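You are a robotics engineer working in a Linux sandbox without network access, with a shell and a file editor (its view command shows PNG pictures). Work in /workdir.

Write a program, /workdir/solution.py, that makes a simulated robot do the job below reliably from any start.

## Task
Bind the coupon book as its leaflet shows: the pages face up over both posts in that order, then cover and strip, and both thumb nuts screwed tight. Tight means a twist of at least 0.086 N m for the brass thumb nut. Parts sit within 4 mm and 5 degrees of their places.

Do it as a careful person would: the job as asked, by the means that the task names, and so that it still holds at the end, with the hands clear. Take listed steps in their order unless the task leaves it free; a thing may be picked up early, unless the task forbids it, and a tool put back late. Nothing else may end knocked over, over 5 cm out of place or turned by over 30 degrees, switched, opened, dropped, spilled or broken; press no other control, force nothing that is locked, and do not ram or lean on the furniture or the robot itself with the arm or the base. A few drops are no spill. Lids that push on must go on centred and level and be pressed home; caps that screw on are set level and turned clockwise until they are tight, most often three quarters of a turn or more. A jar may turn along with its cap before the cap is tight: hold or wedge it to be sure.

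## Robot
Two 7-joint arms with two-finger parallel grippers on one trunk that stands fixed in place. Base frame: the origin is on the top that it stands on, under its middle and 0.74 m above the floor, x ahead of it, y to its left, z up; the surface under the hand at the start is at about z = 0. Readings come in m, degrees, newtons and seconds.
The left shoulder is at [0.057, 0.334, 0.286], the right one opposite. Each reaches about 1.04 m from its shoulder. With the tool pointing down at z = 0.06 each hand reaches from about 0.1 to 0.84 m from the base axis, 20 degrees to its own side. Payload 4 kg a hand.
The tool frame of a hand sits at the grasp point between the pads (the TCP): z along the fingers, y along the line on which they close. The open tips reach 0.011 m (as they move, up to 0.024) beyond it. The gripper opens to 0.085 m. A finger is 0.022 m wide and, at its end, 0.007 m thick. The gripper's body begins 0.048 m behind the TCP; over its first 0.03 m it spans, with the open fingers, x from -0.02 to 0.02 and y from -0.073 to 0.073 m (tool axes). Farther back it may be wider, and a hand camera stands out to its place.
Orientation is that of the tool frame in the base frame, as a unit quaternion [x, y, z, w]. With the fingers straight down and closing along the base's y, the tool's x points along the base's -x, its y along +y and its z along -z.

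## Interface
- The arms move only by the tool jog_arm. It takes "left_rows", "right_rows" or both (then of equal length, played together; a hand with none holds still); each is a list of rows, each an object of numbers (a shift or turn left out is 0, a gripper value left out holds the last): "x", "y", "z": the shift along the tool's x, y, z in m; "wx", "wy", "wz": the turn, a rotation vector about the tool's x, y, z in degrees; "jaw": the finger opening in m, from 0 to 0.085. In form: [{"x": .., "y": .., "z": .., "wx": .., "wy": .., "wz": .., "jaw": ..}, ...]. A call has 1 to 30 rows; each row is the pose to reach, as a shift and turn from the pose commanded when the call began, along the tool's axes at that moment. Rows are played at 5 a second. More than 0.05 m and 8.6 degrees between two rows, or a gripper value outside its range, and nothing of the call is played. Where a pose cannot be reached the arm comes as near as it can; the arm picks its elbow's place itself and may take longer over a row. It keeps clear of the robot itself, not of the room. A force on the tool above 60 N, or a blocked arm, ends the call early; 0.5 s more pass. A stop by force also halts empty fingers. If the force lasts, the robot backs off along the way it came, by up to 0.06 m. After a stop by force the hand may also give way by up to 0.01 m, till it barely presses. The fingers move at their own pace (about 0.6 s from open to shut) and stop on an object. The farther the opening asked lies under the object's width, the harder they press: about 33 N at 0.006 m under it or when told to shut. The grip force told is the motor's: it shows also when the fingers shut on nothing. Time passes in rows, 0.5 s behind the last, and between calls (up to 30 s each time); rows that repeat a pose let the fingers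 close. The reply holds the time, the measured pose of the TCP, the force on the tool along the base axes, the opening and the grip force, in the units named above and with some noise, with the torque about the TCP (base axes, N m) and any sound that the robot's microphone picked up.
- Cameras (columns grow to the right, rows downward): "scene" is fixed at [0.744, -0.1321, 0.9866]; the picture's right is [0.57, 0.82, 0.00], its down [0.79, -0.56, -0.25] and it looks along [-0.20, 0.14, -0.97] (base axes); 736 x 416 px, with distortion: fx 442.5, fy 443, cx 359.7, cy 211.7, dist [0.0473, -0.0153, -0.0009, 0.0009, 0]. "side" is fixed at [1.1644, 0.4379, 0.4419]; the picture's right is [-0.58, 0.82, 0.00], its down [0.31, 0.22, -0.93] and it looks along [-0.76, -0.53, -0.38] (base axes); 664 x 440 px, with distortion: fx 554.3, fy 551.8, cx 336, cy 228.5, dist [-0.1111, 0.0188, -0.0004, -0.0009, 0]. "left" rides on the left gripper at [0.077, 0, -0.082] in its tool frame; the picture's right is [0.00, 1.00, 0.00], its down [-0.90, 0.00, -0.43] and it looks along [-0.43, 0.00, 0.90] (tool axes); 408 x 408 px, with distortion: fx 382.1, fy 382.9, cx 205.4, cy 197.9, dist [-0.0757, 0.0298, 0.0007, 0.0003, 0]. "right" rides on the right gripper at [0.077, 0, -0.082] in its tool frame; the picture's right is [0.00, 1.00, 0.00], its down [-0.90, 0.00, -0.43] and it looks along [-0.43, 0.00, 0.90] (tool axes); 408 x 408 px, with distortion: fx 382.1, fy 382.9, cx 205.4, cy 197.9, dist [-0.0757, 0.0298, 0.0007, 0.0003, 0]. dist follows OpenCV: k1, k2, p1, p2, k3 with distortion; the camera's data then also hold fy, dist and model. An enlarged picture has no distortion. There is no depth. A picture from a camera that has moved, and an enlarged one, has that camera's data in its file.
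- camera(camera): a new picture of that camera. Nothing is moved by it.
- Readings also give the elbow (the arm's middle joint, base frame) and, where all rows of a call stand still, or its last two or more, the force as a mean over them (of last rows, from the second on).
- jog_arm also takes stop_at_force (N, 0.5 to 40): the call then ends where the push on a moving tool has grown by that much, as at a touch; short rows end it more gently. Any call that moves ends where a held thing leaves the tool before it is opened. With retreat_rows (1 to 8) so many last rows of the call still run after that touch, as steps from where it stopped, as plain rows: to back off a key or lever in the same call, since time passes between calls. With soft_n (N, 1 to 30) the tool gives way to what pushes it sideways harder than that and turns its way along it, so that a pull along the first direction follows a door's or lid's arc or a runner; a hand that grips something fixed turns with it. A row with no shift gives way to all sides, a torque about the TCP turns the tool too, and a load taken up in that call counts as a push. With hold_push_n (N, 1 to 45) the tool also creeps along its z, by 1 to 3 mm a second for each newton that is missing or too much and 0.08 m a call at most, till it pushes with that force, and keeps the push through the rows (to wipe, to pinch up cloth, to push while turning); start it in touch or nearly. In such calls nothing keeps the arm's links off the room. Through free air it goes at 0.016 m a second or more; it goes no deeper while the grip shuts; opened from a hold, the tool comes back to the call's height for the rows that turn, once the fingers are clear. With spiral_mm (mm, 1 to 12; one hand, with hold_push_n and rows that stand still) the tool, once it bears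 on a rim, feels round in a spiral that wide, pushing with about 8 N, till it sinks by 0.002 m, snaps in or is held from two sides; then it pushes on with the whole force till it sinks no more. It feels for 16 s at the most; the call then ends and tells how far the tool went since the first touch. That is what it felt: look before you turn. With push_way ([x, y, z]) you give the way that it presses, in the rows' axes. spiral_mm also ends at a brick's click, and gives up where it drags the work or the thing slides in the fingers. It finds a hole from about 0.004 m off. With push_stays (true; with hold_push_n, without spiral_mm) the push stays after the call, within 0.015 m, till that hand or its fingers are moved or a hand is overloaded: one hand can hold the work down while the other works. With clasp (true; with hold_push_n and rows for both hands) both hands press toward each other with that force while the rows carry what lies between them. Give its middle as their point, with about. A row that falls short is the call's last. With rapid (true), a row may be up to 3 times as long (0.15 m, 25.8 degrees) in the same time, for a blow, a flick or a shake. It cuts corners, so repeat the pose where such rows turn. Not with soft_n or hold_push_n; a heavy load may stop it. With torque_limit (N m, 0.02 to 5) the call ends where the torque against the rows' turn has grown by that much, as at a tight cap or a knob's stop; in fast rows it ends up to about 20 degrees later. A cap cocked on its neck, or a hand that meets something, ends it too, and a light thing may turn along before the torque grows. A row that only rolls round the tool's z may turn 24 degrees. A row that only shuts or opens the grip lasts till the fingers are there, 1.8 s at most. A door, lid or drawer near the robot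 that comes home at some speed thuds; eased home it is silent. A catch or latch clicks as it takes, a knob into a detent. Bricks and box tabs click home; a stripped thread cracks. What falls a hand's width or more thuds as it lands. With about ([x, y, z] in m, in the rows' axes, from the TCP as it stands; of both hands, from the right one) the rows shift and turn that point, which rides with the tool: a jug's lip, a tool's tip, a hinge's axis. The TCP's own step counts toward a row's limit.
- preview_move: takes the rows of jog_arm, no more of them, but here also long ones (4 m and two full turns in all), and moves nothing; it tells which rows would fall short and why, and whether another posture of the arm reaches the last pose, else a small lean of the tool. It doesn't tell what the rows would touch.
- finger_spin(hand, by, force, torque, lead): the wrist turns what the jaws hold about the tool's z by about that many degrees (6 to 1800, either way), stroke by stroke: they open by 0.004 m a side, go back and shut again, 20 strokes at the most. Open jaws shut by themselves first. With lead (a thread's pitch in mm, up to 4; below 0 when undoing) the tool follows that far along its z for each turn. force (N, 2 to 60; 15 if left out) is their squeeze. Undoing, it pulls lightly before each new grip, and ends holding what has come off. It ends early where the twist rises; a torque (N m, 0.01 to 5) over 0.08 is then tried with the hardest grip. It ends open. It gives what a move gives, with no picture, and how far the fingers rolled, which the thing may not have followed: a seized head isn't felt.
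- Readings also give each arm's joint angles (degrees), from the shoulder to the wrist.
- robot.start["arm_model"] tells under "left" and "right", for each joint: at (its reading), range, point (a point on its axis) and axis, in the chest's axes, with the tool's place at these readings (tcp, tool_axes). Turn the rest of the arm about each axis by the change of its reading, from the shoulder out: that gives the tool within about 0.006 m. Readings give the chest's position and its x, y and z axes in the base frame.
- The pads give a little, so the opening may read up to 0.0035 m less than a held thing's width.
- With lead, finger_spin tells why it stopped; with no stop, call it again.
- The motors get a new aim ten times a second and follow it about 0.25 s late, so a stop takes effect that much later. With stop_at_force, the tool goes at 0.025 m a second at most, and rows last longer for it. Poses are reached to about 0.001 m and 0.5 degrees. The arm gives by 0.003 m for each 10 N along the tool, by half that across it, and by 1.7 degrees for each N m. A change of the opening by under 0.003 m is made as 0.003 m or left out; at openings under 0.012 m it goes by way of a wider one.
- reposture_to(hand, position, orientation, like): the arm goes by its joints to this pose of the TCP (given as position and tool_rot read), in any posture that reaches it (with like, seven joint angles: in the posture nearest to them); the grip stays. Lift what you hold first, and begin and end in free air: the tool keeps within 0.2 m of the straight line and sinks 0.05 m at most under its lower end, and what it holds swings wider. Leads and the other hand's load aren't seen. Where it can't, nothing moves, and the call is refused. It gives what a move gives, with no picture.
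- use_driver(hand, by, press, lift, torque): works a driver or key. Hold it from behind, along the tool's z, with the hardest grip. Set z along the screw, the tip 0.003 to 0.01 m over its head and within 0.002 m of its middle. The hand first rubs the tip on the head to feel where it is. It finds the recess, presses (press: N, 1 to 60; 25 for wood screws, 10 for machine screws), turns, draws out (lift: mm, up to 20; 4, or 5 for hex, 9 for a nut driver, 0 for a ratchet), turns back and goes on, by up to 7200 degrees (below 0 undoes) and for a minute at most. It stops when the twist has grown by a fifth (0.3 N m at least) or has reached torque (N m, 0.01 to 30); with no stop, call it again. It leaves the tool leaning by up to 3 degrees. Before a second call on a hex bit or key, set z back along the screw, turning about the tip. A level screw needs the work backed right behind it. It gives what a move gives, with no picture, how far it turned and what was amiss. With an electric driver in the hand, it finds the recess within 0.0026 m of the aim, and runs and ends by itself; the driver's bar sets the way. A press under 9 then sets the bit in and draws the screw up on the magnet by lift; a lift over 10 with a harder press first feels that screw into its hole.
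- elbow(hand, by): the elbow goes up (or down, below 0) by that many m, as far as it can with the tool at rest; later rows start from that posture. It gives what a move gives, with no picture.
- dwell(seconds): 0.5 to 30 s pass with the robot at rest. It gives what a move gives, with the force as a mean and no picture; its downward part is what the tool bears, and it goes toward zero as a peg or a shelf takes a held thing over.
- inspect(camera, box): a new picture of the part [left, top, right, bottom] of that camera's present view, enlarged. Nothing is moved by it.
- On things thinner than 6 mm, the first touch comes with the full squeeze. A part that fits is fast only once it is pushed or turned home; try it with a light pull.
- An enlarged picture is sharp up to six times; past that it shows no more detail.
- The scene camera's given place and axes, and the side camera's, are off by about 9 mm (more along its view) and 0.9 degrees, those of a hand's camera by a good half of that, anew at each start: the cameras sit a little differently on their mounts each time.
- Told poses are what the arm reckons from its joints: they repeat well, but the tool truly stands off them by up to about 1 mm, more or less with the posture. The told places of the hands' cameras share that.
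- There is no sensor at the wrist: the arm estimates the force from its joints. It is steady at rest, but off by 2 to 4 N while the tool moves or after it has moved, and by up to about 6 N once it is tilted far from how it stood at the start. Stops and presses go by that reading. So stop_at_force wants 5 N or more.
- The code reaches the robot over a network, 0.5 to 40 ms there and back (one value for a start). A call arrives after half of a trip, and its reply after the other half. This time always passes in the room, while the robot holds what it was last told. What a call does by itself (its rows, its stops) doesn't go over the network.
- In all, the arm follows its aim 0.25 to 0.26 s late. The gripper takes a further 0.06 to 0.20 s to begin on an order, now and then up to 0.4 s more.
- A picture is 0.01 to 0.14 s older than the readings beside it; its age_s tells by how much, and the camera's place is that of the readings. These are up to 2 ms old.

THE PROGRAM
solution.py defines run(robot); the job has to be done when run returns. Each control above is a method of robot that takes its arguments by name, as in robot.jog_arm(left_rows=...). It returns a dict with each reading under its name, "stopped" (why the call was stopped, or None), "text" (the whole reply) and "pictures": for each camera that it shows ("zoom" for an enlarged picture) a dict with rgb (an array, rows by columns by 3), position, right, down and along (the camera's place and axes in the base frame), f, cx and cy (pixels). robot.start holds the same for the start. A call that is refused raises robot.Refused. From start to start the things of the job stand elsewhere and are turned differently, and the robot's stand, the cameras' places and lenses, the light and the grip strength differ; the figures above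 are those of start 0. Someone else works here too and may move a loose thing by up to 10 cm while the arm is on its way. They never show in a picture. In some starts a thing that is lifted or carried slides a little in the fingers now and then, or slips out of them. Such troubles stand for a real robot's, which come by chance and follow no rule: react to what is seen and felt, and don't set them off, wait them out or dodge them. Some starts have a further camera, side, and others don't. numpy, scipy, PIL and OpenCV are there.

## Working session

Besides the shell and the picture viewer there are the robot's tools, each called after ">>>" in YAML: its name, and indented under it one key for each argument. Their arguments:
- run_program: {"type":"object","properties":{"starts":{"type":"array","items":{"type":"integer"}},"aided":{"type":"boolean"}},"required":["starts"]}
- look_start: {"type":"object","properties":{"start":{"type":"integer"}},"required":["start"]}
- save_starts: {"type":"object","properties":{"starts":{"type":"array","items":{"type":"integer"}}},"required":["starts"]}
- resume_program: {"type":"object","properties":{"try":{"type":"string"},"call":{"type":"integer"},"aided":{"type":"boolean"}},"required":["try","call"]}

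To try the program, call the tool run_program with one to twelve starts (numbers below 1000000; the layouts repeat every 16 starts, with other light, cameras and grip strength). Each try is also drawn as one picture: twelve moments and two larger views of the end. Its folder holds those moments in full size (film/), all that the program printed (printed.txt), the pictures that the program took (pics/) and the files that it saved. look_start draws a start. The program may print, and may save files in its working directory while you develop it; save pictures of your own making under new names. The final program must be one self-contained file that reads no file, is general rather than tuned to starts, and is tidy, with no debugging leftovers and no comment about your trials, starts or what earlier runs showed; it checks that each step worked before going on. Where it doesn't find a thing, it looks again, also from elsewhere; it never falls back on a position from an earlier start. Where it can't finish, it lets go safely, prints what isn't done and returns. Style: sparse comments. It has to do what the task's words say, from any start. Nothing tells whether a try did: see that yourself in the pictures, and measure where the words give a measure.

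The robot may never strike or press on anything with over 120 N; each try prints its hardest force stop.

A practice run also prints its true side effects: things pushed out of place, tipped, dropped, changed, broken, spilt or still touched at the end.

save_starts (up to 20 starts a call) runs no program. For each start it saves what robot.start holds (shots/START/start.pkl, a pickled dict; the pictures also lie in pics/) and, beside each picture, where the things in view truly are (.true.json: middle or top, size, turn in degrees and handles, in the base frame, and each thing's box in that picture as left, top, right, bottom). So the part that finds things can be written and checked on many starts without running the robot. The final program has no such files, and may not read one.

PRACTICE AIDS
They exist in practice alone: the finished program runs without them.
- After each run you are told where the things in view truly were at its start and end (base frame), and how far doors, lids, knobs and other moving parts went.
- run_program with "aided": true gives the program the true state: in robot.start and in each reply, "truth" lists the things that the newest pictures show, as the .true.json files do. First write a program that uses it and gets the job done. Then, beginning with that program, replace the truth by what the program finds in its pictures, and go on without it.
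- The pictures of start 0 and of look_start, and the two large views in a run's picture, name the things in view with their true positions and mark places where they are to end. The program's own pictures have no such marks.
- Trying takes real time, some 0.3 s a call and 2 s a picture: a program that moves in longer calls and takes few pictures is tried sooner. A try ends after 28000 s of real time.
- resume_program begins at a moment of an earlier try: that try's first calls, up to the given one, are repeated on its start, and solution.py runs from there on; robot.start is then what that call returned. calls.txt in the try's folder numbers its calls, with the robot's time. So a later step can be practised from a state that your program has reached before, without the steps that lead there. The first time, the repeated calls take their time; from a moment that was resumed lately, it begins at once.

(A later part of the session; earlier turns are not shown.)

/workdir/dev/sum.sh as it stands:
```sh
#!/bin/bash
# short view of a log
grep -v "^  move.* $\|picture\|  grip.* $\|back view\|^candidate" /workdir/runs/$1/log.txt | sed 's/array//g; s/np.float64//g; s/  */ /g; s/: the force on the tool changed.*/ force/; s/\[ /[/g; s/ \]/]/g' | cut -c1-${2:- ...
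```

```bash
cd /workdir && sed -n 1,400p dev/p3_task.py
```

```text
# ---------------------------------------------------------------- the job

CARRY = 0.085


class Unfinished(Exception):
    pass


def agreed_mount(views, poses, height):
    """Set the views' mount so that the poses seen in each become one, at the given height."""
    relative = [inverse(view.pose) @ T for view, T in zip(views, poses)]
    centre = np.mean([T[:2, 3] for T in poses], axis=0)

    def place(x):
        return level(centre + x[6:8], height, heading(poses[0]) + np.degrees(x[8]))

    def misfit(x):
        errors = [untwist(inverse(place(x)) @ view.told @ twist(x[:6]) @ T) for view, T in zip(views, relative)]
        return np.r_[(np.array(errors) * [1, 1, 0.3, 0.02, 0.02, 0.05]).ravel() / (0.3 * MM),
                     x[:3] / (6 * MM), x[3:6] / 0.012]

    x = least_squares(misfit, np.zeros(9), loss='soft_l1', x_scale=0.001).x
    views[0].mount[:] = x[:6]
    return place(x)


def see_back(view, near, span):
    """The back's pose, or None. The jig's blocks are easily taken for its ends, so the posts decide."""
    best, most = None, 0.55
    for _, guess in view.spot(BACK, near[:2, 3], span, BOARD_TOP + BACK.thick / 2):
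        guess = guess @ turn('z', 180 * (guess[:2, 0] @ near[:2, 0] < 0))
        for x in (0, 4, -4, 8, -8, 12, -12):
            T, _ = fit(BACK, guess @ shift(x * MM), [view], reaches=(5, 4, 3, 2, 1.5), slack=(5, 10, 10, 1, 1, 15))
            T, met = fit(Posts(), T, [view], reaches=(1.5, 1.5, 1, 0.7, 0.7), slack=(3, 3, 3, 2, 2, 2))
            if met > most:
                best, most = T, met
            if most > 0.75:
                break
    note('back view', None if best is None else best[:3, 3] * 1000, most)  # dev
    return best


def crossing(views, points):
    """Where the cameras' rays through these points come nearest to each other."""
    a, b = np.zeros((3, 3)), np.zeros(3)
    for view, point in zip(views, points):
        ray = point - view.pose[:3, 3]
        across = np.eye(3) - np.outer(ray, ray) / (ray @ ray)
        a, b = a + across, b + across @ point
    return np.linalg.solve(a + 0.001 * np.eye(3), b + 0.001 * np.mean(points, axis=0))


def fit_small(part, views, centre):
    """The pose of the strip or a nut that lies anyhow near centre, or None."""
    if part is STRIP:
        starts = [centre @ turn('z', yaw) @ turn('y', tip) for tip in range(0, 180, 30) for yaw in (-7, 7)]
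    else:
        starts = [centre] + [centre @ turn('z', yaw) @ turn('y', 90) for yaw in range(0, 180, 30)]
    fits = [fit(part, T, views, reaches=(3, 3, 2.5, 2, 1.5, 1, 0.7), slack=(4, 4, 6, 12, 12, 12)) for T in starts]
    T, met = max(fits, key=lambda pair: pair[1])
    note('fit', part.name, centre[:3, 3] * 1000, T[:3, 3] * 1000, heading(T, 1), lean(T), np.array([m for _, m in fits]))  # dev
    if met < (0.56 if part is STRIP else 0.45) or not 2 * MM < T[2, 3] < 50 * MM:
        return None
    return T @ FLIP if T[2, 2] < 0 else T


def bore_shade(view, T):
    """How bright the middle of the nut's end that faces the camera is, against the ring around it."""
    end = np.sign(apply(inverse(T), view.pose[:3, 3])[2]) * NUT_BODY / 2
    rings = np.array([view.project(apply(T, at_height(circle(0, 0, r * MM, 24), end))) for r in (1.2, 4.4)])
    inner, outer = view.sample(view.rgb, rings)[..., 1] + 4
    return float(np.median(inner / outer))


class Binder:
    def __init__(self, robot):
        self.robot = robot
        self.hands = [Hand(robot, 'left'), Hand(robot, 'right')]
        self.book = None
        self.stack = BOARD_TOP + BACK.thick
        self.scene_error = np.zeros(2)
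        self.scene_views, self.loose, self.homes = [], [], {}
        self.top, self.carried, self.book_checked = BACK, None, False

    # ---- getting about

    def unfold(self, hand):
        """Turn the wrist over, so that it can roll far both ways from how it works."""
        hand.lift(HIGH + 0.02)
        for goal in (hand.rest, shift(0.08, -0.06 * hand.side, 0.03) @ hand.rest, raised(hand.rest, 0.08)):
            try:
                hand.call('reposture_to', position=goal[:3, 3].tolist(), like=[-45, 15, -45, 85, -160, -85, -15],
                          orientation=Rotation.from_matrix(goal[:3, :3]).as_quat().tolist())
            except self.robot.Refused:
                continue
            if not hand.folded():
                hand.parked = hand.move(hand.rest)
                return
        raise Unfinished(f'the {hand.name} arm could not take its working posture')

    def gate(self, z):
        """Over the book, where a hand can rise and sink clear of the leaflet."""
        return upright(apply(self.book, [-0.03, 0, 0]), z, heading(self.book))

    def park(self, hand):
        if not hand.parked:
            hand.lift(CARRY)
            hand.parked = hand.move(self.gate(0.2), self.gate(HIGH - 0.03), hand.rest, jaw=0.085, step=48 * MM)
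        if not hand.parked or hand.folded():
            self.unfold(hand)

    def travel(self, hand, goal, jaw=None):
        """Bring the hand to goal over the top of everything on the board."""
        for other in self.hands:
            if other is not hand or hand.folded() and hand.squeeze < 5:
                self.park(other)
        if hand.parked:
            hand.parked = False
            hand.move(self.gate(HIGH - 0.03), self.gate(0.2), step=48 * MM)
        up = [raised(T, CARRY - T[2, 3]) for T in (hand.aim, goal) if T[2, 3] < CARRY - MM]
        return hand.move(*up, goal, jaw=jaw, step=25 * MM if hand.squeeze > 5 else 40 * MM)

    def nearest_hand(self, T):
        def cost(hand):
            reach = apart(T[:2, 3], hand.shoulder)
            return reach + ramp(reach, 0.7, 0.76) - 0.04 * (not hand.parked) + 0.06 * hand.misses

        return min(self.hands, key=cost)

    def obstacles(self, beside):
        """Boxes that the hand keeps off, as (pose, half sizes)."""
        book = level(self.book[:2, 3], 0, heading(self.book))
        boxes = [(book, (1, 1, 0)), (book @ shift(-0.03), (0.17, 0.4, BOARD_TOP)), (book, (0.079, 0.037, JIG_TOP)),
                 (book, (0.077, 0.029, self.stack)), (book @ shift(HOLE_X), (8 * MM, 0.027, 0.055)),
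                 (book @ shift(0.15) @ turn('y', 27) @ shift(0.1, 0, 0.15), (0.1, 0.35, 0.16))]
        boxes += [(level(T[:2, 3], 0, heading(T)), (0.045, 0.021, BATTEN_TOP)) for T in self.homes.values()]
        boxes += [(shift(*xy), (9 * MM, 9 * MM, BOARD_TOP + 15 * MM)) for xy in self.loose if apart(xy, beside) > 14 * MM]
        return boxes

    def clearance(self, T, jaws, beside):
        """The least distance between the hand at T and the things round the part at beside."""
        body = [[x, y, -0.048] for x in (-0.02, 0.02) for y in (-0.073, 0, 0.073)]
        body += [[x, y, z] for x, z in ((0.06, -0.08), (0.1, -0.07), (0.11, -0.095)) for y in (-0.03, 0.03)]
        body += [[*xy, z] for xy in circle(0, 0, 0.05, 8) for z in (-0.15, -0.23, -0.33)]
        body += [[x, y * (max(jaws) / 2 + 0.02), -0.01] for x in (-0.013, 0.013) for y in (-1, 1)]
        points = np.vstack([apply(T, body)] + [fingertips(T, jaw) for jaw in jaws])
        least = np.inf
        for box, half in self.obstacles(beside):
            local = apply(inverse(box), points)
            out = abs(local) - half
            # Only a box's top counts, and standing just above it is no fault.
            above = local[:, 2] - half[2]
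            out[:, 2] = above + 6 * MM * (above > 0)
            least = min(least, out.max(1).min())
        return least

    # ---- finding

    def scene(self, point=None, size=None):
        for hand in self.hands:
            self.park(hand)
        lens = self.robot.start['pictures']['scene']
        box = [0, 0, *lens['rgb'].shape[1::-1]]
        if point is not None:
            box = zoom_box(lens, apply(inverse(View(lens).pose), point), size)
        picture = self.robot.inspect(camera='scene', box=box)['pictures']['zoom']
        keep_picture(None, picture)  # dev
        view = View(picture)
        view.told = shift(*-self.scene_error) @ view.told
        return view

    def workspace(self, points):
        """The board and the table round it, without the leaflet and the floor."""
        x, y, _ = np.moveaxis(apply(inverse(self.book), points), -1, 0)
        return (x > -0.235) & (x < 0.15) & (abs(y) < 0.55)

    def find_book(self):
        view = self.scene()
        for _, T in view.spot(BACK, (0.45, 0), 0.45, self.stack, count=3, cell=4 * MM):
            pages = [view.spot(page, T[:2, 3], 0.35, BATTEN_TOP, cell=4 * MM) for page in PAGES[:3]]
            if sum(found[0][1][:2, 0] @ T[:2, 0] for found in pages if found) < 0:
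                T = T @ turn('z', 180)
            self.book = T
            if all(self.calibrate(hand) for hand in sorted(self.hands, key=lambda hand: hand.side)):
                self.scene_error = T[:2, 3] - self.book[:2, 3]
                view.told = shift(*-self.scene_error) @ view.told
                self.scene_views = [view]
                return
        raise Unfinished('the back with its posts was not found')

    def calibrate(self, hand):
        """Look at the back from several sides: this gives the camera's true place, and the posts'."""
        height = BOARD_TOP + BACK.thick / 2
        book, views, poses = self.book, [], []
        for x, y, z, roll in ((0, 0, 0.14, 0), (0, 0, 0.11, 80), (0, 0, 0.11, -80), (-0.01, 0.04, 0.11, 0),
                              (0.008, 0, 0.07, 0)):
            goal = upright(apply(book, [x, y, 0]), z, heading(book))
            roll = np.clip(hand.roll(goal) + roll, -130, 170) - hand.roll(goal)
            self.travel(hand, goal @ turn('z', hand.side * roll), jaw=0.085)
            view = hand.look()
            T = see_back(view, book, 0.07 if views else 0.12)
            if T is not None:
                views.append(view)
                poses.append(T)
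                book = level(T[:2, 3], height, heading(T)) if len(views) == 1 else book
        if len(views) < 4:
            return False
        T = agreed_mount(views, poses, height)
        T, met = fit(Posts(), T, views, reaches=(1.5, 1, 0.7, 0.7, 0.5), slack=(5, 5, 0.05, 0.1, 0.1, 5), calibrate=True)
        note('mount', hand.name, hand.mount[:3] * 1000, np.degrees(hand.mount[3:]), T[:3, 3] * 1000, heading(T), met)  # dev
        self.book = hand.book = level(T[:2, 3], height, heading(T))
        return met > 0.55

    def follow_book(self, hand):
        """The board is loose: look whether the book still lies where it did."""
        self.travel(hand, self.gate(0.13), jaw=0.085)
        view, height = hand.look(), self.stack - self.top.thick / 2
        if self.top is BACK:
            T = see_back(view, self.book, 0.12)
        else:
            T = self.fit_sheet(self.top, view, self.book[:2, 3], 0.12, min(height, 0.028))
        note('book', None if T is None else ((T - hand.book)[:2, 3] * 1000, heading(inverse(hand.book) @ T)))  # dev
        self.book_checked = T is not None
        if T is not None and apart(apply(T, [HOLE_X, 0, 0]), apply(hand.book, [HOLE_X, 0, 0])) > 2 * MM:
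            self.book = level(T[:2, 3], self.book[2, 3], heading(T))
            for either in self.hands:
                either.book = self.book

    def candidates(self, part, fresh):
        """Where the scene camera sees something like the part, best first."""
        small = part in SMALL
        spots = [apply(self.book, [-0.04, y, 0]) for y in ((0, -0.3, 0.3) if small else (0,))]
        if fresh or len(self.scene_views) != len(spots):
            self.scene_views = [self.scene(spot, 0.42 if small else 1.0) for spot in spots]
        found = []
        for view, spot in zip(self.scene_views, spots):
            found += view.spot(part, spot, 0.26 if small else 0.5, 0.016, self.workspace, count=4,
                               cell=None if small else 4 * MM)
        places = []
        for score, T in sorted(found, key=lambda pair: -pair[0]):
            x, y, _ = apply(inverse(self.book), T[:3, 3])
            on_posts = small and abs(x - HOLE_X) < 0.022 and abs(y) < 0.035
            if not on_posts and all(apart(T[:2, 3], other[:2, 3]) > 16 * MM for other in places):
                places.append(T)
                note('candidate', part.name, round(score, 2), T[:3, 3] * 1000, heading(T))  # dev
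        return places

    def find(self, part, near=None):
        """The hand that is over the part, and the part's pose as that hand sees it."""
        measure = self.measure_small if part in SMALL else self.measure_sheet
        if near is not None:
            hand = self.nearest_hand(near)
            T = measure(hand, part, near, 0.08)
            if T is not None:
                return hand, T
        for fresh in (near is not None or part in SMALL, True):
            places = self.candidates(part, fresh)
            if part in SMALL:
                self.loose = [T[:2, 3] for T in (places if part is NUT else self.candidates(NUT, False))[:2]]
            for guess in places[:4 if fresh else 1]:
                hand = self.nearest_hand(guess)
                T = measure(hand, part, guess, 0.05)
                if T is not None:
                    return hand, T
        for y in (0, 0.13, -0.13, 0.26, -0.26, 0.39, -0.39):
            for x in (0.05, -0.05, -0.16):
                guess = self.book @ shift(x, y)
                hand = self.nearest_hand(guess)
                T = measure(hand, part, guess, 0.09)
                if T is not None:
                    return hand, T
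        raise Unfinished(f'the {part.name} was not found')

    def hover(self, hand, xy, z, yaw):
        """A pose above xy, drawn in to where the arm reaches."""
        out = np.asarray(xy[:2]) - hand.shoulder
        return upright(hand.shoulder + out * min(1, 0.7 / np.linalg.norm(out)), z, yaw)

    def fit_sheet(self, part, view, centre, span, height=BATTEN_TOP):
        best, most = None, 0.5
        for _, guess in view.spot(part, centre, span, height, self.workspace):
            for dz in (0, -9 * MM, 12 * MM):
                eye = view.pose[:3, 3]
                T = guess.copy()
                T[:3, 3] += (T[:3, 3] - eye) * dz / (height - eye[2])
                T, met = fit(part, T, [view], reaches=(5, 4, 3, 2, 1.5, 1, 0.7), slack=(10, 10, 10, 10, 10, 15))
                note('sheet', part.name, round(_, 2), T[:3, 3] * 1000, heading(T), lean(T), met)  # dev
                if met > most:
                    best, most = T, met
                if most > 0.75:
                    return best
        return best

    def measure_sheet(self, hand, part, guess, span):
        for _ in range(2):
            self.travel(hand, self.hover(hand, guess[:2, 3], 0.13, heading(guess)), jaw=0.085)
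            view = hand.look()
            T = self.fit_sheet(part, view, guess[:2, 3], 0.11)
            if T is None or apart(T[:2, 3], guess[:2, 3]) < 0.035:
                return T
            guess = T
        return T

    def measure_small(self, hand, part, guess, span):
        yaw = heading(self.book)
        self.travel(hand, self.hover(hand, guess[:2, 3] - 0.025 * self.book[:2, 0], 0.12, yaw), jaw=0.085)
        seen = hand.look().spot(part, guess[:2, 3], span, 0.014, self.off_posts, count=3)
        note('small', part.name, [(round(s, 2), T[:2, 3] * 1000) for s, T in seen])  # dev
        seen.sort(key=lambda pair: 3 * apart(pair[1][:2, 3], guess[:2, 3]) - pair[0])
        for _, guess in seen[:2]:
            views, centres = [], []
            for side in (-40, 40):
                view = self.look_from(hand, guess[:3, 3], yaw + side, 0.1 if part is STRIP else 0.07)
                for _, spotted in view.spot(part, guess[:2, 3], 0.02, guess[2, 3]):
                    views.append(view)
                    centres.append(spotted[:3, 3])
            if len(views) < 2:
                continue
            T = fit_small(part, views, shift(*crossing(views, centres)) @ turn('z', heading(spotted)))
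            if T is not None:
                return T if part is STRIP else self.open_end_down(hand, T, views)
        return None

    def off_posts(self, points):
        x, y, _ = np.moveaxis(apply(inverse(self.book), points), -1, 0)
        return self.workspace(points) & ~((abs(x - HOLE_X + 0.01) < 0.03) & (abs(y) < 0.036))

    def look_from(self, hand, point, yaw, size):
        """A close picture of point, with the camera out toward yaw."""
        goal = upright(point, max(CARRY, point[2] + 0.05), yaw) @ shift(-0.01)
        self.travel(hand, self.hover(hand, goal[:2, 3], goal[2, 3], yaw))
        return hand.look(point, size)

    def open_end_down(self, hand, T, views):
        """Turn the nut's frame so that its bore lies on the -z side."""
        if lean(T) < 45:
            shades = [bore_shade(view, T) for view in views]
            note('shade top', shades)  # dev
            return T @ FLIP if min(shades) < 0.6 else T
        ends = sorted((T, T @ FLIP), key=lambda end: hand.strain(upright(T[:2, 3], 0, heading(end, 2))))
        shades = []
        for end in ends:
            view = self.look_from(hand, T[:3, 3] + 0.02 * end[:3, 2], heading(end, 2), 0.08)
            shades.append(bore_shade(view, fit(NUT, end, [view], reaches=(1.5, 1, 0.7), slack=(1, 1, 1, 3, 3, 3))[0]))
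            note('shade end', shades)  # dev
            if shades[-1] < 0.5:
                break
        return ends[int(np.argmin(shades))] @ FLIP

    # ---- picking up

    def grasps(self, part, T):
        """Tool poses for taking the part, each with the cost of not being the plain grasp."""
        if part is NUT and lean(T) < 20:
            tips = T[2, 3] - 3 * MM
            return [(upright(T[:2, 3], tips + tip_reach(0.015), yaw) @ shift(x * MM), abs(x) / 8)
                    for yaw in heading(self.book) + np.arange(0, 360, 15) for x in (0, -2, 2, -4, 4)]
        if part is NUT:
            yaws = [heading(T, 2)] if lean(T) < 160 else heading(self.book) + np.arange(0, 360, 30)
            tips = T[2, 3] - 5 * MM
            return [(upright(T[:2, 3], tips + tip_reach(0.015), yaw) @ shift(x * MM), abs(x - 5) / 8)
                    for yaw in yaws for x in (5, 3, 1, -1)]
        reach = tip_reach(WIDTH)
        if part is STRIP and lean(T) < 15:
            return [(T @ turn('z', yaw) @ FLIP @ shift(x * MM, 0, 2.5 * MM - reach), abs(x) / 8)
                    for yaw in (0, 180) for x in (0, -3, 3, -6, 6)]
        if part is STRIP:
            yaws = [yaw for yaw in heading(T, 1) + np.array([-90, 90])
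                    if lean(T) > 75 or abs(wrap(yaw - heading(T, 2))) < 90]
            return [(upright(T[:2, 3], T[2, 3] - 4.5 * MM + reach, yaw) @ shift(x * MM), abs(x - 3) / 8)
                    for yaw in yaws for x in (3, 0, 6, -3, -6)]
        options = [(T @ shift(x * MM, 0, part.thick / 2 + reach - depth * MM) @ FLIP, abs(x - 46) / 20 + (7.5 - depth) / 4)
                   for x in (46, 40, 32, 22) for depth in (7.5, 5)]
        # A sheet that lies flat is only caught by the corners of the pads.
        options += [(T @ shift(x * MM, 0, -part.thick / 2 - 0.5 * MM) @ FLIP @ turn('y', tip)
                     @ shift(np.sign(tip) * 11 * MM, 0, -reach), 1.5 + abs(x - 48) / 20 + (tip < 0) / 4)
                    for x in (48, 38, 25, 10) for tip in (17, -15)]
        return options

    def pick(self, hand, part, T, attempt):
        """Take the part and lift it. Gives its pose in the tool's frame, or None."""
        opening = part.width + 11 * MM

        def cost(option):
            G, extra = option
            room = self.clearance(G, (part.width, opening), T[:2, 3])
            return hand.strain(G) + extra + 2 * ramp(-room, -4 * MM, 0) + 6 * ramp(-room, -1 * MM, 4 * MM)

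        options = sorted(((cost(option), option[0]) for option in self.grasps(part, T)), key=lambda pair: pair[0])
        options = [G for price, G in options if price < options[0][0] + 2]
        G = options[2 * (attempt // 2) % len(options)]
        note('grasp', part.name, G[:3, 3] * 1000, heading(G), lean(G @ FLIP), 'room', self.clearance(G, (part.width, opening), T[:2, 3]) * 1000, 'roll', hand.roll(G), 'of', len(options))  # dev
        back_off = (22 if part in SMALL else 16) * MM
        if not self.travel(hand, G @ shift(z=-back_off), jaw=opening):
            return None
        seen, met = fit(part, T, [hand.look_at(part, T)], reaches=(2, 1.5, 1, 0.7), slack=(1.5, 1.5, 1.5, 2, 2, 2))
        note('still there', (seen - T)[:3, 3] * 1000, met)  # dev
```

```bash
cd /workdir && sed -n 400,760p dev/p3_task.py
```

```text
        note('still there', (seen - T)[:3, 3] * 1000, met)  # dev
        if met < 0.35 and attempt % 3 < 2:
            return None
        if met > 0.6:
            G, T = (shift(*(seen - T)[:2, 3]) @ pose for pose in (G, T))
        hand.anchor()
        # The open fingers are shorter: go as deep as they will be when shut, to feel the ground.
        growth = tip_reach(part.width) - tip_reach(opening)
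        if hand.feel(G @ shift(z=3 * MM - back_off), G @ shift(z=growth)):
            hand.move(G)
        else:
            short = -apply(inverse(G), hand.pose[:3, 3])[2] + growth
            note('touched early', short * 1000)  # dev
            if short > 4 * MM:
                hand.move(G @ shift(z=-back_off - 10 * MM))
                return None
            hand.move(G @ shift(z=-short))
        hand.grip(part.width - (4 if part is NUT else 3) * MM)
        if not hand.holds(part.width):
            self.let_go(hand, opening)
            return None
        held = inverse(hand.pose) @ T
        held[1, 3] = 0
        self.carried = hand, part, held
        hand.move(raised(hand.aim, 15 * MM), step=8 * MM)
        return held if hand.holds(part.width) else None

    def let_go(self, hand, opening):
        hand.grip(opening)
        hand.move(hand.aim @ shift(z=-25 * MM), step=12 * MM)

    def held_pose(self, hand, part, held, views):
        """How the part lies in the fingers now: its pose in the tool's frame, or None."""
        if not hand.holds(part.width):
            return None
        slack = (3, 1, 1.5, 3, 3, 3) if part in SMALL else (6, 2, 6, 3, 8, 3)
        best, most = None, 0.4
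        for tip, x, z in itertools.product((0, -12, 12), (0, -4, 4, -9, 9), (0, 3, -3)):
            start = shift(x * MM, 0, z * MM) @ shift(*held[:3, 3]) @ turn('y', tip) @ shift(*-held[:3, 3]) @ held
            T, met = fit(part, hand.pose @ start, views, reaches=(3, 2, 1.5, 1, 0.7, 0.5), slack=slack)
            worth = met - 0.02 * np.hypot(x, z) - 0.005 * abs(tip)
            if worth > most:
                best, most = T, worth
            if met > 0.72 and best is T:
                break
        if best is None:
            return None
        best = inverse(hand.pose) @ best
        if part is NUT:
            # The fingers hide its sides, so its distance can't be seen.
            sight = best[:3, 3] - apply(inverse(hand.pose), views[0].pose[:3, 3])
            best[:3, 3] += sight * (held[2, 3] - best[2, 3]) / sight[2]
        note('held', part.name, best[:3, 3] * 1000, np.degrees(untwist(best @ FLIP)[3:]), most, (x, z, tip), 'was', held[:3, 3] * 1000)  # dev
        return best

    def lay_down(self, hand, part, held, tip=0.0):
        """Put the held part back, or on a free spot of the board with the hand tipped so far. Gives the spot."""
        width = part.width
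        spots = [(x, y) for x in (-0.13, -0.11, -0.15) for y in (0, 0.03, -0.03)] if part in SMALL else []
        spots += [(x, hand.side * y) for x in (-0.08, 0.0) for y in (-0.31, 0.31)]
        options = [(0, self.homes[part] @ inverse(held), self.homes[part][:3, 3])] if part in self.homes else []
        for x, y in spots:
            spot = apply(self.book, [x, y, 0])
            room = min([apart(spot, xy) for xy in self.loose if apart(xy, hand.pose[:2, 3]) > 20 * MM] + [0.06])
            for yaw in heading(self.book) + (np.arange(0, 360, 30) if tip else np.zeros(1)):
                G = upright(spot, 0, yaw) @ turn('y', tip)
                G = shift(*(spot - apply(G, held[:3, 3]))[:2]) @ G
                G = raised(G, BOARD_TOP + 2 * MM - fingertips(G, width)[:, 2].min())
                room_hand = self.clearance(G, (width, width + 11 * MM), hand.pose[:2, 3])
                # Tipped outward the wrist would straighten, and tipped inward reach its end.
                wrist = tip / 60 * abs(abs(wrap(yaw - hand.bearing(G))) - 105) / 30
                crowding = 8 * ramp(-room_hand, -7 * MM, 0) + 4 * ramp(-room, -0.06, -0.03)
                options.append((hand.strain(G) + wrist + crowding, G, spot))
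        options.sort(key=lambda option: option[0])
        for _, G, spot in options[:16]:
            over = upright(G[:2, 3], CARRY, heading(G, 1) + 90)
            above = raised(G, 35 * MM)
            note('lay', _, G[:3, 3] * 1000, heading(over), hand.roll(G))  # dev
            if not self.travel(hand, over):
                if not hand.holds(width):
                    break
                continue
            if not hand.reaches(raised(G, 60 * MM), G):
                continue
            if hand.move(raised(G, 60 * MM), above, raised(G, 12 * MM), step=25 * MM):
                hand.wait()
                hand.feel(raised(G, -6 * MM), force=7, step=2 * MM)
                hand.move(raised(hand.aim, 0.4 * MM))
                hand.grip(width + 8 * MM)
                hand.move(hand.aim @ shift(z=-25 * MM), raised(G, 70 * MM), over, step=25 * MM)
                return level(spot, 0, heading(self.book))
            hand.move(raised(G, 70 * MM), over)
            if not hand.holds(width):
                break
        if hand.holds(width):
            if tip:
                return self.lay_down(hand, part, held)
            raise Unfinished(f'no place was found to put the {part.name} down')
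        return level(hand.pose[:2, 3], 0, heading(self.book))

    # ---- binding

    def sight_posts(self, hand, view, which):
        """The posts' tips as this view has them, for the back has some play in its jig. None if they don't show."""
        posts, best, most = Posts(self.stack - BOARD_TOP - BACK.thick, which), None, 0.4
        for x, y in ((0, 0), (1.5, 0), (-1.5, 0), (0, 1.5), (0, -1.5)):
            T, met = fit(posts, hand.book @ shift(x * MM, y * MM), [view], reaches=(1.5, 1.2, 1, 0.7, 0.5, 0.4),
                         slack=(1.5, 1.5, 0.7, 0.3, 0.1, 1))
            if met > most:
                best, most = T, met
            if most > 0.72:
                break
        note('posts', None if best is None else (apply(inverse(hand.book), apply(best, posts.tips)) - posts.tips).ravel() * 1000, most, (x, y))  # dev
        return None if best is None else apply(best, posts.tips)

    def look_at_posts(self, hand, part):
        close = hand.look(apply(hand.book, Posts().tips).mean(0), 0.08)
        return [close] if part in SMALL else [close, hand.look(settled=True)]

    def over(self, hand, part, held, tips, gap):
        """The tool's pose that holds the part level, its holes this far above the tips."""
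        T = level(tips.mean(0), tips[:, 2].mean() + part.thick / 2 + gap, heading(hand.book))
        if part is NUT:
            return T @ turn('z', -90 - heading(inverse(held), 1)) @ inverse(held)
        T = level(T[:2, 3], T[2, 3], np.degrees(np.arctan2(*(tips[1] - tips[0])[1::-1])) - 90)
        G = T @ shift(-part.holes[0, 0]) @ inverse(held)
        return T @ turn('z', 180) @ inverse(held) if part is STRIP and G[:2, 0] @ T[:2, 0] < 0 else G

    def align(self, hand, part, held, posts):
        """Sight the held part and the posts together, and come down to just above them.

        Gives the part's pose in the tool's frame, the posts' tips and the tool's pose at first touch.
        """
        expected = apply(hand.book, Posts(which=posts).tips)
        aside = shift(*(-12 * MM * hand.book[:3, 0]))
        for _ in range(4):
            if not self.travel(hand, aside @ self.over(hand, part, held, expected, 14 * MM)):
                return None
            views = self.look_at_posts(hand, part)
            before, held = held, self.held_pose(hand, part, held, views)
            if held is None or lean(held @ FLIP) > 30:
                return None
            self.carried = hand, part, held
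            change = untwist(inverse(before) @ held)
            if np.linalg.norm(change[:3]) < 3 * MM and np.linalg.norm(change[3:5]) < 0.05:
                break
        tips = self.sight_posts(hand, views[0], posts)
        if tips is None and not self.book_checked:
            return None
        tips = expected if tips is None else tips
        touch = self.over(hand, part, held, tips, 0)
        for gap in (8, 5, 2.5):
            hand.anchor()
            if not hand.move(raised(touch, gap * MM), step=5 * MM):
                return None
        hand.anchor()
        return held, tips, touch

    def thread(self, hand, part, held, posts):
        """Lower the held part over the posts and let go. False if it is not over them."""
        lower = self.lower_nut if part is NUT else self.lower_plate
        for _ in range(3):
            aligned = self.align(hand, part, held, posts)
            if aligned is None:
                return False
            held, tips, touch = aligned
            if lower(hand, part, held, tips, touch):
                self.let_go(hand, part.width + 10 * MM)
                return True
            hand.move(raised(touch, 10 * MM), step=8 * MM)
        return False

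    def lower_plate(self, hand, part, held, tips, touch):
        top = tips[:, 2].mean()
        room = fingertips(touch, part.width)[:, 2].min() - max(self.stack, JIG_TOP) - MM
        hand.feel(raised(touch, 0.7 * MM), raised(touch, -min(top - self.stack - 0.5 * MM, room)), force=7, step=2.5 * MM)
        held = self.held_pose(hand, part, held, [hand.look_at(part, shift(*tips.mean(0)), 0.08)])
        if held is None:
            return False
        holes = apply(hand.pose @ held, part.holes)
        sunk = top - holes[:, 2].max() + part.thick / 2
        note('sunk', sunk * 1000, 'holes', (holes.mean(0) - tips.mean(0))[:2] * 1000)  # dev
        return sunk > 2.2 * MM and apart(holes.mean(0), tips.mean(0)) < 2.5 * MM

    def lower_nut(self, hand, part, held, tips, touch):
        """Over its post the nut sinks almost 3 mm, and the thread takes hold of it."""
        hand.feel(raised(touch, 0.7 * MM), raised(touch, -7 * MM), force=7, step=1.5 * MM)
        sunk = touch[2, 3] - hand.pose[2, 3]
        note('sunk', sunk * 1000)  # dev
        if sunk > 5.5 * MM or not hand.holds(part.width):
            return False
        if sunk > 2 * MM:
            return True
        # A light pull tells: if the nut has caught, the book comes along.
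        pressed, heights = hand.aim, []
        for goal in (pressed, raised(pressed, 4 * MM)):
            hand.move(goal, step=2 * MM)
            strip = self.sight_strip(hand, self.look_at_posts(hand, part)[0], (0.7, 0.7, 4, 3, 2, 0.7))
            heights.append(apply(strip, apply(inverse(self.strip_seat(hand)), tips))[0, 2])
        note('pull', (heights[1] - heights[0]) * 1000)  # dev
        if heights[1] - heights[0] > 1.7 * MM:
            hand.move(pressed, step=2 * MM)
            return True
        # It stood on the tip, which shows how deep it lies in the fingers.
        held[2, 3] += 0.4 * MM - sunk
        return False

    def strip_seat(self, hand):
        return level(apply(hand.book, [HOLE_X, 0, 0]), self.stack - STRIP.thick / 2, heading(hand.book))

    def sight_strip(self, hand, view, slack):
        """The pose of the strip on the posts."""
        seat = self.strip_seat(hand)
        fits = [fit(STRIP, raised(seat, dz * MM), [view], reaches=(2, 1.5, 1, 0.7, 0.5), slack=slack) for dz in (0, 2, 4)]
        T, met = max(fits, key=lambda pair: pair[1])
        note('strip on posts', (T - seat)[:3, 3] * 1000, lean(T), np.array([m for _, m in fits]))  # dev
        return T if met > 0.25 else seat

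    def seated(self, hand, part):
        """Look at the plate on the posts, and press it down if it hangs."""
        seat = hand.book @ shift(HOLE_X if part is STRIP else 0)
        seat[2, 3] = self.stack + part.thick / 2
        for _ in range(3):
            self.travel(hand, upright(apply(hand.book, [0.03, 0, 0]), CARRY, heading(seat)), jaw=0.085)
            view = hand.look_at(part, seat)
            fits = [fit(part, raised(seat, dz * MM), [view], reaches=(2.5, 2, 1.5, 1, 0.7, 0.5), slack=(3, 3, 5, 5, 5, 3))
                    for dz in (0, 4, 8)]
            T, met = max(fits, key=lambda pair: pair[1])
            off = apply(inverse(seat), apply(T, part.holes)) - part.holes
            note('seated', part.name, off.ravel() * 1000, heading(inverse(seat) @ T), lean(T), np.array([m for _, m in fits]), shows(part, view, T))  # dev
            if met < 0.4 or abs(off[:, :2]).max() > 2.5 * MM or not shows(part, view, T):
                return False
            if off[:, 2].max() < 1.8 * MM and lean(T) < 3:
                return True
            spot = apply(hand.book, [HOLE_X - (0 if part is STRIP else 0.016), 0, 0])
            press = upright(spot, self.stack + part.thick + tip_reach(0), heading(seat))
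            self.travel(hand, raised(press, 25 * MM), jaw=0.0)
            hand.feel(raised(press, -2 * MM), force=8)
            hand.move(raised(press, 25 * MM))
        return False

    def nut_gap(self, hand, post):
        """How far the nut on this post stands above the strip, or None if there is none."""
        seat = level(apply(hand.book, BACK.holes[post]), self.stack + NUT_HEIGHT / 2, 0)
        self.travel(hand, upright(apply(hand.book, [HOLE_X, 0, 0]), CARRY + 10 * MM, heading(hand.book)), jaw=0.085)
        view = hand.look(apply(hand.book, [HOLE_X, 0, self.stack - BOARD_TOP]), 0.08)
        strip = self.sight_strip(hand, view, (1.5, 1.5, 1.5, 0.5, 0.5, 1))
        seat = shift(*(strip - self.strip_seat(hand))[:3, 3]) @ seat
        fits = [fit(NUT, raised(seat, dz * MM), [view], reaches=(2, 1.5, 1, 0.7, 0.5), slack=(0.7, 0.7, 3, 2, 2, 1))
                for dz in (0, 2, 4, 7)]
        T, met = max(fits, key=lambda pair: pair[1])
        note('nut on post', post, (T - seat)[:3, 3] * 1000, lean(T), np.array([m for _, m in fits]))  # dev
        return T[2, 3] - seat[2, 3] if met > 0.45 and apart(T[:2, 3], seat[:2, 3]) < 2.5 * MM else None

    def spin(self, hand, post, by, torque):
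        """Turn the nut on this post. True if its twist rose to the torque."""
        G = upright(apply(hand.book, BACK.holes[post]), self.stack + 4 * MM + tip_reach(NUT.width), 0)
        roll = 50 - 80 * hand.side * np.sign(by)
        G = G @ turn('z', hand.side * (roll - hand.roll(G)))
        if apart(hand.aim[:2, 3], G[:2, 3]) > 4 * MM or hand.aim[2, 3] > G[2, 3] + 10 * MM:
            self.travel(hand, raised(G, 22 * MM), jaw=NUT.width + 10 * MM)
            hand.anchor()
            if not hand.feel(raised(G, 16 * MM), G):
                hand.move(raised(G, 22 * MM))
                return False
        else:
            hand.unwind(roll)
            hand.move(G)
        hand.anchor()
        hand.move(G)
        reply = hand.call('finger_spin', by=by, force=15, torque=torque, lead=0.8 * np.sign(by))
        note('spin', by, torque, reply.get('fingers rolled'), reply['stopped'], hand.pose[:3, 3] * 1000, lean(hand.pose @ FLIP), reply[hand.name + '_joint angles'], reply['time_s'])  # dev
        hand.unwind(np.clip(hand.wound(), -100, 180))
        return 'twist' in (reply['stopped'] or '')

    def tighten(self, hand, post):
        """Run the nut down and tighten it. False if it is not on the post."""
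        for _ in range(3):
            if self.nut_gap(hand, post) is None:
                return False
            stopped = any(self.spin(hand, post, 720, 0.12) for _ in range(4))
            if stopped:
                self.spin(hand, post, 60, 0.16)
            gap = self.nut_gap(hand, post)
            if stopped and gap is not None and gap < 1.5 * MM:
                return True
            if stopped and gap is not None:
                self.spin(hand, post, -200, 0.25)
        raise Unfinished('a thumb nut would not screw tight')

    def fetch(self, part, near, attempt):
        """Pick the part up lying level, standing it up first if need be. Gives (hand, held, place)."""
        for _ in range(5):
            hand, T = self.find(part, near)
            if part not in SMALL and abs(T[2, 3] - BATTEN_TOP - part.thick / 2) < 1.5 * MM and lean(T) < 2:
                self.homes[part] = T
            held = self.pick(hand, part, T, attempt)
            if held is None or part not in SMALL or lean(T) < (20 if part is NUT else 15):
                return hand, held, T
            near = self.lay_down(hand, part, held, float(np.clip(lean(T) - (28 if part is NUT else 40), 0, 62)))
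        return hand, None, near

    def bind(self, part, posts):
        """Put the part on the posts, trying again wherever it has got to. Gives the hand that did it."""
        near, self.book_checked = None, False
        for hand in self.hands:
            hand.misses = 0
        for attempt in range(12):
            hand, held, near = self.fetch(part, near, attempt)
            if held is None:
                hand.misses += 1
                continue
            if self.thread(hand, part, held, posts):
                if self.tighten(hand, *posts) if part is NUT else self.seated(hand, part):
                    return hand
                near = level(apply(hand.book, [HOLE_X if part in SMALL else 0, 0, 0]), 0, heading(self.book))
            elif hand.holds(part.width):
                hand.lift(CARRY)
                near = self.lay_down(*self.carried)
            self.follow_book(hand)
        raise Unfinished(f'the {part.name} would not go over the posts')

    def run(self):
        for hand in self.hands:
            self.unfold(hand)
        self.find_book()
        for part in PAGES + [COVER, STRIP]:
            self.bind(part, [0, 1])
            self.stack += part.thick
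            self.top = self.top if part is STRIP else part
        self.bind(NUT, [0])
        hand = self.bind(NUT, [1])
        if not self.spin(hand, 0, 90, 0.12):
            self.tighten(hand, 0)

    def withdraw(self):
        """Put down what is still held, and take both hands away."""
        if self.carried and self.carried[0].holds(self.carried[1].width):
            self.carried[0].lift(CARRY)
            self.lay_down(*self.carried)
        for hand in self.hands if self.book is not None else ():
            self.park(hand)


def shows(part, view, T):
    """Whether the part's colour is seen where it is thought to lie."""
    xs = (-3, 3) if part is STRIP else (40, 44, 48)
    points = [[x * MM, y * MM, part.thick / 2] for x in xs for y in (-10, -5, 0, 5, 10)]
    hsv = cv2.cvtColor(view.sample(view.rgb, view.project(apply(T, points))[None]) / 255, cv2.COLOR_RGB2HSV)
    return np.median(part.layers(hsv)[1 if part is COVER else 0]) > 0.25


def run(robot):
    binder = Binder(robot)
    for step in (binder.run, binder.withdraw):
        try:
            step()
        except (Unfinished, robot.Refused) as trouble:
            print('Not done:', trouble)
```

```bash
cd /workdir && dev/sum.sh 017_start15 200 | head -220; cat dev/load.py
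```

```text
mount right [-4.36 2.31 -4.3] [-0.6 0.08 0.27] [440.18 99.85 10.5] -179.766 0.753
mount left [0.41 2.45 -6.16] [-0.24 -0.34 -0.06] [440.41 100.07 10.5] -179.862 0.786
small strip [((0.94), ([348.43, 293.91])), ((0.86), ([347.18, 338.91])), ((0.82), ([319.68, 320.16]))]
fit strip [345.78 338.9 18.41] [345.8 340.52 16.35] -175.788 94.443 [0.15 0.09 0.21 0.09 0.13 0.1 0.26 0.11 0.19 0.07 0.09 0.09]
fit strip [346.34 295.69 20.57] [344.93 295.31 23.77] -178.188 61.703 [0.15 0.18 0.11 0.18 0.1 0.24 0.12 0.24 0.11 0.18 0.18 0.13]
small strip [((0.9), ([346.66, 340.16])), ((0.89), ([345.41, 295.16])), ((0.81), ([319.16, 321.41]))]
fit strip [345.7 295.74 20.63] [345.07 295.98 16.57] -177.695 84.645 [0.16 0.2 0.11 0.2 0.11 0.25 0.09 0.28 0.12 0.16 0.17 0.15]
fit strip [345.11 338.38 20.7] [342.67 337.83 22.19] -176.797 154.454 [0.16 0.11 0.23 0.09 0.12 0.1 0.22 0.11 0.14 0.08 0.33 0.08]
small strip [((0.91), ([450.93, 327.66])), ((0.72), ([424.68, 343.91])), ((0.63), ([438.43, 296.41]))]
fit strip [445. 323.98 35.93] [444.07 323.55 28.69] 92.227 150.525 [0.22 0.27 0.26 0.28 0.11 0.18 0.24 0.09 0.25 0.26 0.3 0.31]
fit strip [431.77 343.9 18.4] [428.93 344.49 25.38] -176.767 72.893 [0.1 0.14 0.09 0.11 0.07 0.32 0.07 0.25 0.07 0.18 0.12 0.11]
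small strip [((0.86), ([319.68, 321.41])), ((0.85), ([347.18, 340.16])), ((0.85), ([348.43, 295.16]))]
fit strip [320.19 320.78 16.25] [320.29 321.27 15.95] 94.051 23.039 [0.14 0.23 0.42 0.42 0.16 0.3 0.13 0.41 0.12 0.26 0.12 0.22]
fit strip [341.72 296.03 21.9] [343.76 296.13 26.73] -176.803 109.511 [0.22 0.13 0.33 0.12 0.3 0.11 0.32 0.13 0.4 0.09 0.3 0.12]
small strip [((0.92), ([348.43, 293.91])), ((0.86), ([347.18, 338.91])), ((0.82), ([319.68, 320.16]))]
fit strip [345.77 338.89 18.45] [346.3 340.26 16.09] -175.676 94.394 [0.18 0.09 0.23 0.09 0.12 0.09 0.26 0.1 0.2 0.07 0.13 0.08]
fit strip [341.61 295.96 22.14] [343.67 296.02 27.55] -176.808 109.575 [0.21 0.12 0.31 0.11 0.33 0.12 0.27 0.15 0.38 0.09 0.32 0.12]
small strip [((0.92), ([346.66, 340.16])), ((0.9), ([345.41, 295.16])), ((0.82), ([319.16, 320.16]))]
fit strip [345.72 295.73 20.56] [344.94 295.35 23.52] -178.204 62.021 [0.14 0.18 0.11 0.2 0.11 0.25 0.1 0.23 0.12 0.16 0.17 0.15]
fit strip [345.11 338.38 20.62] [343.24 338.11 20.87] -171.693 15.171 [0.23 0.1 0.22 0.1 0.11 0.09 0.21 0.1 0.14 0.1 0.17 0.08]
small strip [((0.93), ([450.93, 327.66])), ((0.71), ([424.68, 343.91])), ((0.63), ([424.68, 300.16]))]
fit strip [445.05 324.37 33.89] [443.72 324.04 26.28] 91.622 11.665 [0.44 0.46 0.35 0.35 0.16 0.24 0.27 0.14 0.29 0.29 0.3 0.29]
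fit strip [431.74 343.9 18.47] [430.96 344.47 16.78] -179.106 116.255 [0.11 0.15 0.09 0.11 0.08 0.13 0.08 0.2 0.09 0.22 0.09 0.12]
small strip [((0.87), ([345.93, 295.16])), ((0.86), ([319.68, 321.41])), ((0.85), ([347.18, 340.16]))]
fit strip [338.07 330.94 -10.1] [333.63 329.36 -9.33] 94.177 124.024 [0.07 0.06 0.05 0.07 0.06 0.03 0.06 0.05 0.05 0.17 0.1 0.14]
fit strip [341.57 296.04 21.9] [340.24 295.91 27.43] -176.866 110.311 [0.19 0.13 0.28 0.11 0.3 0.11 0.28 0.15 0.36 0.08 0.3 0.12]
small strip []
small strip [((0.32), ([572.9 , 177.69])), ((0.31), ([499.15, 103.94])), ((0.31), ([479.15, 78.94]))]
fit strip [506.23 96.96 11.68] [506.86 95.85 11.87] 93.377 64.855 [0.13 0.15 0.13 0.15 0.38 0.4 0.09 0.14 0.28 0.28 0.12 0.16]
fit strip [482.9 86.66 43.82] [485.85 86.59 40.89] 92.775 8.42 [0.22 0.24 0.22 0.18 0.11 0.14 0.18 0.18 0.17 0.17 0.14 0.14]
small strip [((1.04), ([651.65, 72.95])), ((0.48), ([664.15, 42.95])), ((0.4), ([642.9 , 10.45]))]
fit strip [655.64 74.91 1.57] [657.46 73.45 6.26] 94.999 94.934 [0.35 0.17 0.41 0.2 0.26 0.19 0.27 0.18 0.64 0.15 0.16 0.15]
grasp strip [660.45 73.71 21.93] 4.999 0.0 room 5.587 roll 151.669 of 6
still there [0.15 -0.42 1.36] 0.654
lay 0.451 [444.08 402.45 33.03] 120.138 69.89
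 preview every row is in reach
 move left [444.08 402.45 27.03] miss [-1.86 1.82 3.2] [-0.24 -0.21 0.24] F [1.8, -2.5, 1.8] jaw 0.056 19.2 q [-9. 64. -39. 92. -123. -89. 3.] 375.2 stopped in row 12 (left hand) force
small strip [((1.22), ([439.66, 401.32])), ((0.72), ([433.41, 342.57])), ((0.72), ([390.91, 341.32]))]
fit strip [442.81 402.82 10.12] [441.75 402.36 13.52] -150.061 0.373 [0.93 0.19 0.93 0.13 0.46 0.16 0.2 0.16 0.38 0.14 0.93 0.14]
grasp strip [441.74 402.48 31.18] 119.94 0.373 room 7.858 roll 70.153 of 10
still there [0.36 0.18 -0.56] 0.943
held strip [-0.97 0.62 18.89] [-0.56 -0.17 -0.48] 0.883 (0, 0, 0) was [-0.35 0. 18.29]
posts [-0. -0.43 -0.04 -0. -0.43 0.05] 0.783 (0, 0)
held strip [-0.64 0.74 18.51] [-0.32 -0.02 -0.37] 0.881 (0, 0, 0) was [-0.97 0.62 18.89]
posts [0.5 -0.51 -0.06 0.53 -0.51 0.03] 0.768 (0, 0)
held strip [-0.56 1.03 18.67] [-0.26 0.1 -0.33] 0.885 (0, 0, 0) was [-0.64 0.74 18.51]
posts [0.47 -0.58 -0.23 0.48 -0.58 -0.14] 0.776 (0, 0)
lay 0.024 [439.1 409.04 31.17] -179.862 10.972
 preview every row is in reach
 move left [439.1 409.04 25.17] miss [0.68 -0.12 6.34] [-0.34 -0.12 -0.02] F [0.8, -0.5, 0.9] jaw 0.056 21.4 q [-39. 44. -40. 116. -132. -37. -33.] 460.9 stopped in row 10 (left hand) force
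book (([0.34, -0.32]), (-0.12424571284257128))
small strip [((1.42), ([438.41, 411.32])), ((0.74), ([433.41, 342.57])), ((0.7), ([390.91, 341.32]))]
fit strip [438. 410.21 22.57] [438.91 410.39 17.69] -88.164 7.276 [0.16 0.6 0.16 0.59 0.19 0.45 0.15 0.44 0.14 0.39 0.13 0.46]
grasp strip [440.85 409.27 35.22] -177.747 7.276 room 8.676 roll 9.259 of 6
still there [-0.64 -0.29 0.11] 0.601
small strip [((1.44), ([437.66, 417.89])), ((0.73), ([431.41, 342.89])), ((0.72), ([390.16, 341.64]))]
fit strip [439.48 414.3 14.15] [439.45 415.65 13.72] 92.089 0.399 [0.85 0.84 0.26 0.26 0.16 0.34 0.18 0.52 0.23 0.52 0.65 0.65]
grasp strip [442.47 415.64 31.38] -177.91 0.399 room 7.96 roll 9.869 of 6
still there [0.24 0.38 -0.78] 0.791
held strip [2.94 0.35 18.01] [-0.45 -1.29 179.84] 0.839 (0, 0, 0) was [3.02 0. 17.48]
posts [0.11 -0.38 -0.13 0.16 -0.38 -0.06] 0.766 (0, 0)
held strip [3.36 0.63 17.98] [-0.56 -1.19 179.85] 0.842 (0, 0, 0) was [2.94 0.35 18.01]
posts [0.04 -0.28 -0.2 0.21 -0.28 -0.12] 0.781 (0, 0)
 move left [383.75 99.31 34.7] miss [0.5 -0.79 24.79] [0.16 0.24 0.14] F [0.3, -1.5, -0.1] jaw 0.056 20.0 q [9. 41. -40. 113. -139. -41. -74.] 540.5 stopped in row 8 (left hand) force
held strip [2.8 0.61 18.1] [-0.09 -1. 179.74] 0.81 (0, 0, 0) was [3.36 0.63 17.98]
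sunk 7.076 holes [1.28 0.37]
seated strip [-1.05 -0.35 0.38 -1.11 -0.36 -0.48] 0.071 1.723 [0.57 0.57 0.57] True
small nut [((0.94), ([570.93, 168.91])), ((0.34), ([572.18, 201.41])), ((0.33), ([518.43, 206.41]))]
fit nut [570.3 167.71 14.03] [570.23 168.15 15.1] 90.431 3.383 [0.83 0.42 0.53 0.38 0.43 0.38 0.57]
shade top [0.8965634703636169, 1.031140685081482]
grasp nut [570.23 168.15 36.96] 150.138 0.0 room 9.105 roll 11.953 of 105
still there [-0.03 0.33 0.33] 0.873
held nut [0.62 0.83 20.] [3.2 -2.22 149.77] 0.934 (0, 0, 0) was [-0.14 0. 20.]
posts [-0.33 -0.57 0.18] 0.78 (0, 0)
 move left [380.66 117.9 64.14] miss [-0.61 -0.86 4.45] [-0.02 0.1 -0.33] F [-1.4, -0.2, 1.2] jaw 0.015 19.4 q [6. 39. -43. 116. -135. -42. -78.] 590.6 stopped in row 13 (left hand) force
sunk 2.541
THREAD True
small nut [((0.88), ([536.66, 226.41])), ((0.43), ([552.91, 246.41])), ((0.41), ([519.16, 205.16]))]
fit nut [534.57 225.83 20.58] [533.24 226.13 23.19] -119.193 87.068 [0.22 0.24 0.28 0.29 0.29 0.18 0.31]
fit nut [537.91 225.16 14.] [536.41 223.98 15.42] -150.303 83.896 [0.26 0.26 0.24 0.22 0.27 0.28 0.28]
small nut [((0.57), ([654.88, -11.09]))]
fit nut [657.35 -10.99 4.24] [656.43 -10.76 7.16] 85.754 95.035 [0.49 0.87 0.44 0.58 0.64 0.53 0.86]
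shade end [0.1558477282524109]
grasp nut [661.42 -11.12 27.01] -4.184 0.0 room 8.157 roll 147.705 of 4
still there [0.06 -0.63 0.23] 0.756
lay 0.397 [521.12 -194.8 32.38] -89.862 73.443
 preview every row is in reach
 move right [521.12 -194.8 26.38] miss [-4.48 0.5 2.47] [-0.02 -0.34 -0.15] F [-3.3, -0.4, 0.0] jaw 0.014 19.4 q [33. 76. -20. 63. -124. -102. 23.] 675.9 stopped in row 11 (right hand) force
small nut [((0.89), ([522.4 , -204.74]))]
fit nut [522.4 -204.74 14.] [522.16 -204.63 15.19] 90.407 1.994 [0.84 0.39 0.55 0.57 0.28 0.31 0.57]
shade top [1.0389015674591064, 1.0084425210952759]
grasp nut [522.16 -204.63 37.05] -149.862 0.0 room 9.191 roll 14.596 of 105
still there [-0.35 -0.22 0.48] 0.834
held nut [2.52 0.14 17.91] [-2.89 -0.39 -150.26] 0.87 (0, 0, 0) was [-0.1 0. 17.91]
posts [-0.48 -0.49 -0.03] 0.726 (0, 0)
 move right [382.63 81.22 61.96] miss [2.21 0.17 6.56] [0.48 0.08 -0.03] F [-1.1, 0.8, 1.2] jaw 0.015 18.4 q [35. 48. -30. 89. -149. -51. -77.] 716.6 stopped in row 14 (right hand) force
sunk 0.359
strip on posts [-0.25 -0.56 -0.1] 0.755 [0.63 0.63 0.33]
strip on posts [-0.38 -0.33 -0.13] 0.896 [0.66 0.66 0.39]
pull -0.039
held nut [-11.63 -0.15 17.95] [-3.12 -0.25 -150.26] 0.665 (-9, -3, 0) was [2.52 0.14 17.95]
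held nut [2.35 0.26 17.95] [-19.12 4.13 -149.21] 0.508 (9, 3, 12) was [-11.63 -0.15 17.95]
held nut [2.03 -0.03 17.95] [-20. 4.51 -149.09] 0.795 (0, 3, 0) was [2.35 0.26 17.95]
posts [0.53 -0.1 -0.27] 0.766 (0, 0)
 move right [376.99 80.9 61.59] miss [1. -0.04 5.64] [-0.05 -0.2 -0.07] F [-1.5, 0.1, -0.3] jaw 0.014 19.1 q [47. 43. -21. 99. -137. -42. -95.] 737.0 stopped in row 13 (right hand) force
sunk 1.292
strip on posts [0.17 -0.35 -0.16] 0.542 [0.58 0.58 0.15]
strip on posts [0.35 -0.64 3.44] 0.968 [0.29 0.59 0.59]
pull 3.641
THREAD True
import pickle, cv2, numpy as np
exec(open('/workdir/dev/p1_vision.py').read()); exec(open('/workdir/dev/p2_hand.py').read())
def note(*a): print(*[round(float(x), 3) if isinstance(x, (float, np.floating)) else x for x in a])
exec(open('/workdir/dev/p3_task.py').read())
np.set_printoptions(precision=2, suppress=True, linewidth=250)
def load(run, n, mount=None):
    p = pickle.load(open(f'/workdir/runs/{run}/v{n:03d}.pkl', 'rb'))
    p['rgb'] = cv2.imread(f'/workdir/runs/{run}/v{n:03d}.png')[:, :, ::-1].copy()
    h = p['hand']
    v = View(p, (h[1].copy() if mount is None else mount), h[2], h[3]) if h else View(p)
    v.raw = p['rgb']
    return v
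def draw(view, pts, img=None, col=(0,255,0), k=1):
    if img is None: img = cv2.resize(view.raw[:, :, ::-1].copy(), None, fx=k, fy=k, interpolation=cv2.INTER_CUBIC)
    for u in view.project(np.asarray(pts)):
        cv2.circle(img, tuple(int(round(((c + 0.5) * k - 0.5) * 16)) for c in u), 16, col, -1, cv2.LINE_AA, 4)
    return img
def edge_pts(part, view, T):
    eye = apply(inverse(T), view.pose[:3, 3])
    return apply(T, part.edges(eye, np.linalg.norm(eye) / view.f)[0])
def load5(start, name, mount):
    from scipy.spatial.transform import Rotation
    p = pickle.load(open(f'/workdir/runs/005_start{start}/{name}.pkl', 'rb'))
    t = p.get('tool'); tool = None
    if t:
        tool = shift(*t[0]); tool[:3, :3] = t[1]
    v = View(p, mount, tool, t[2] if t else None); v.raw = p['rgb']
    return v
```

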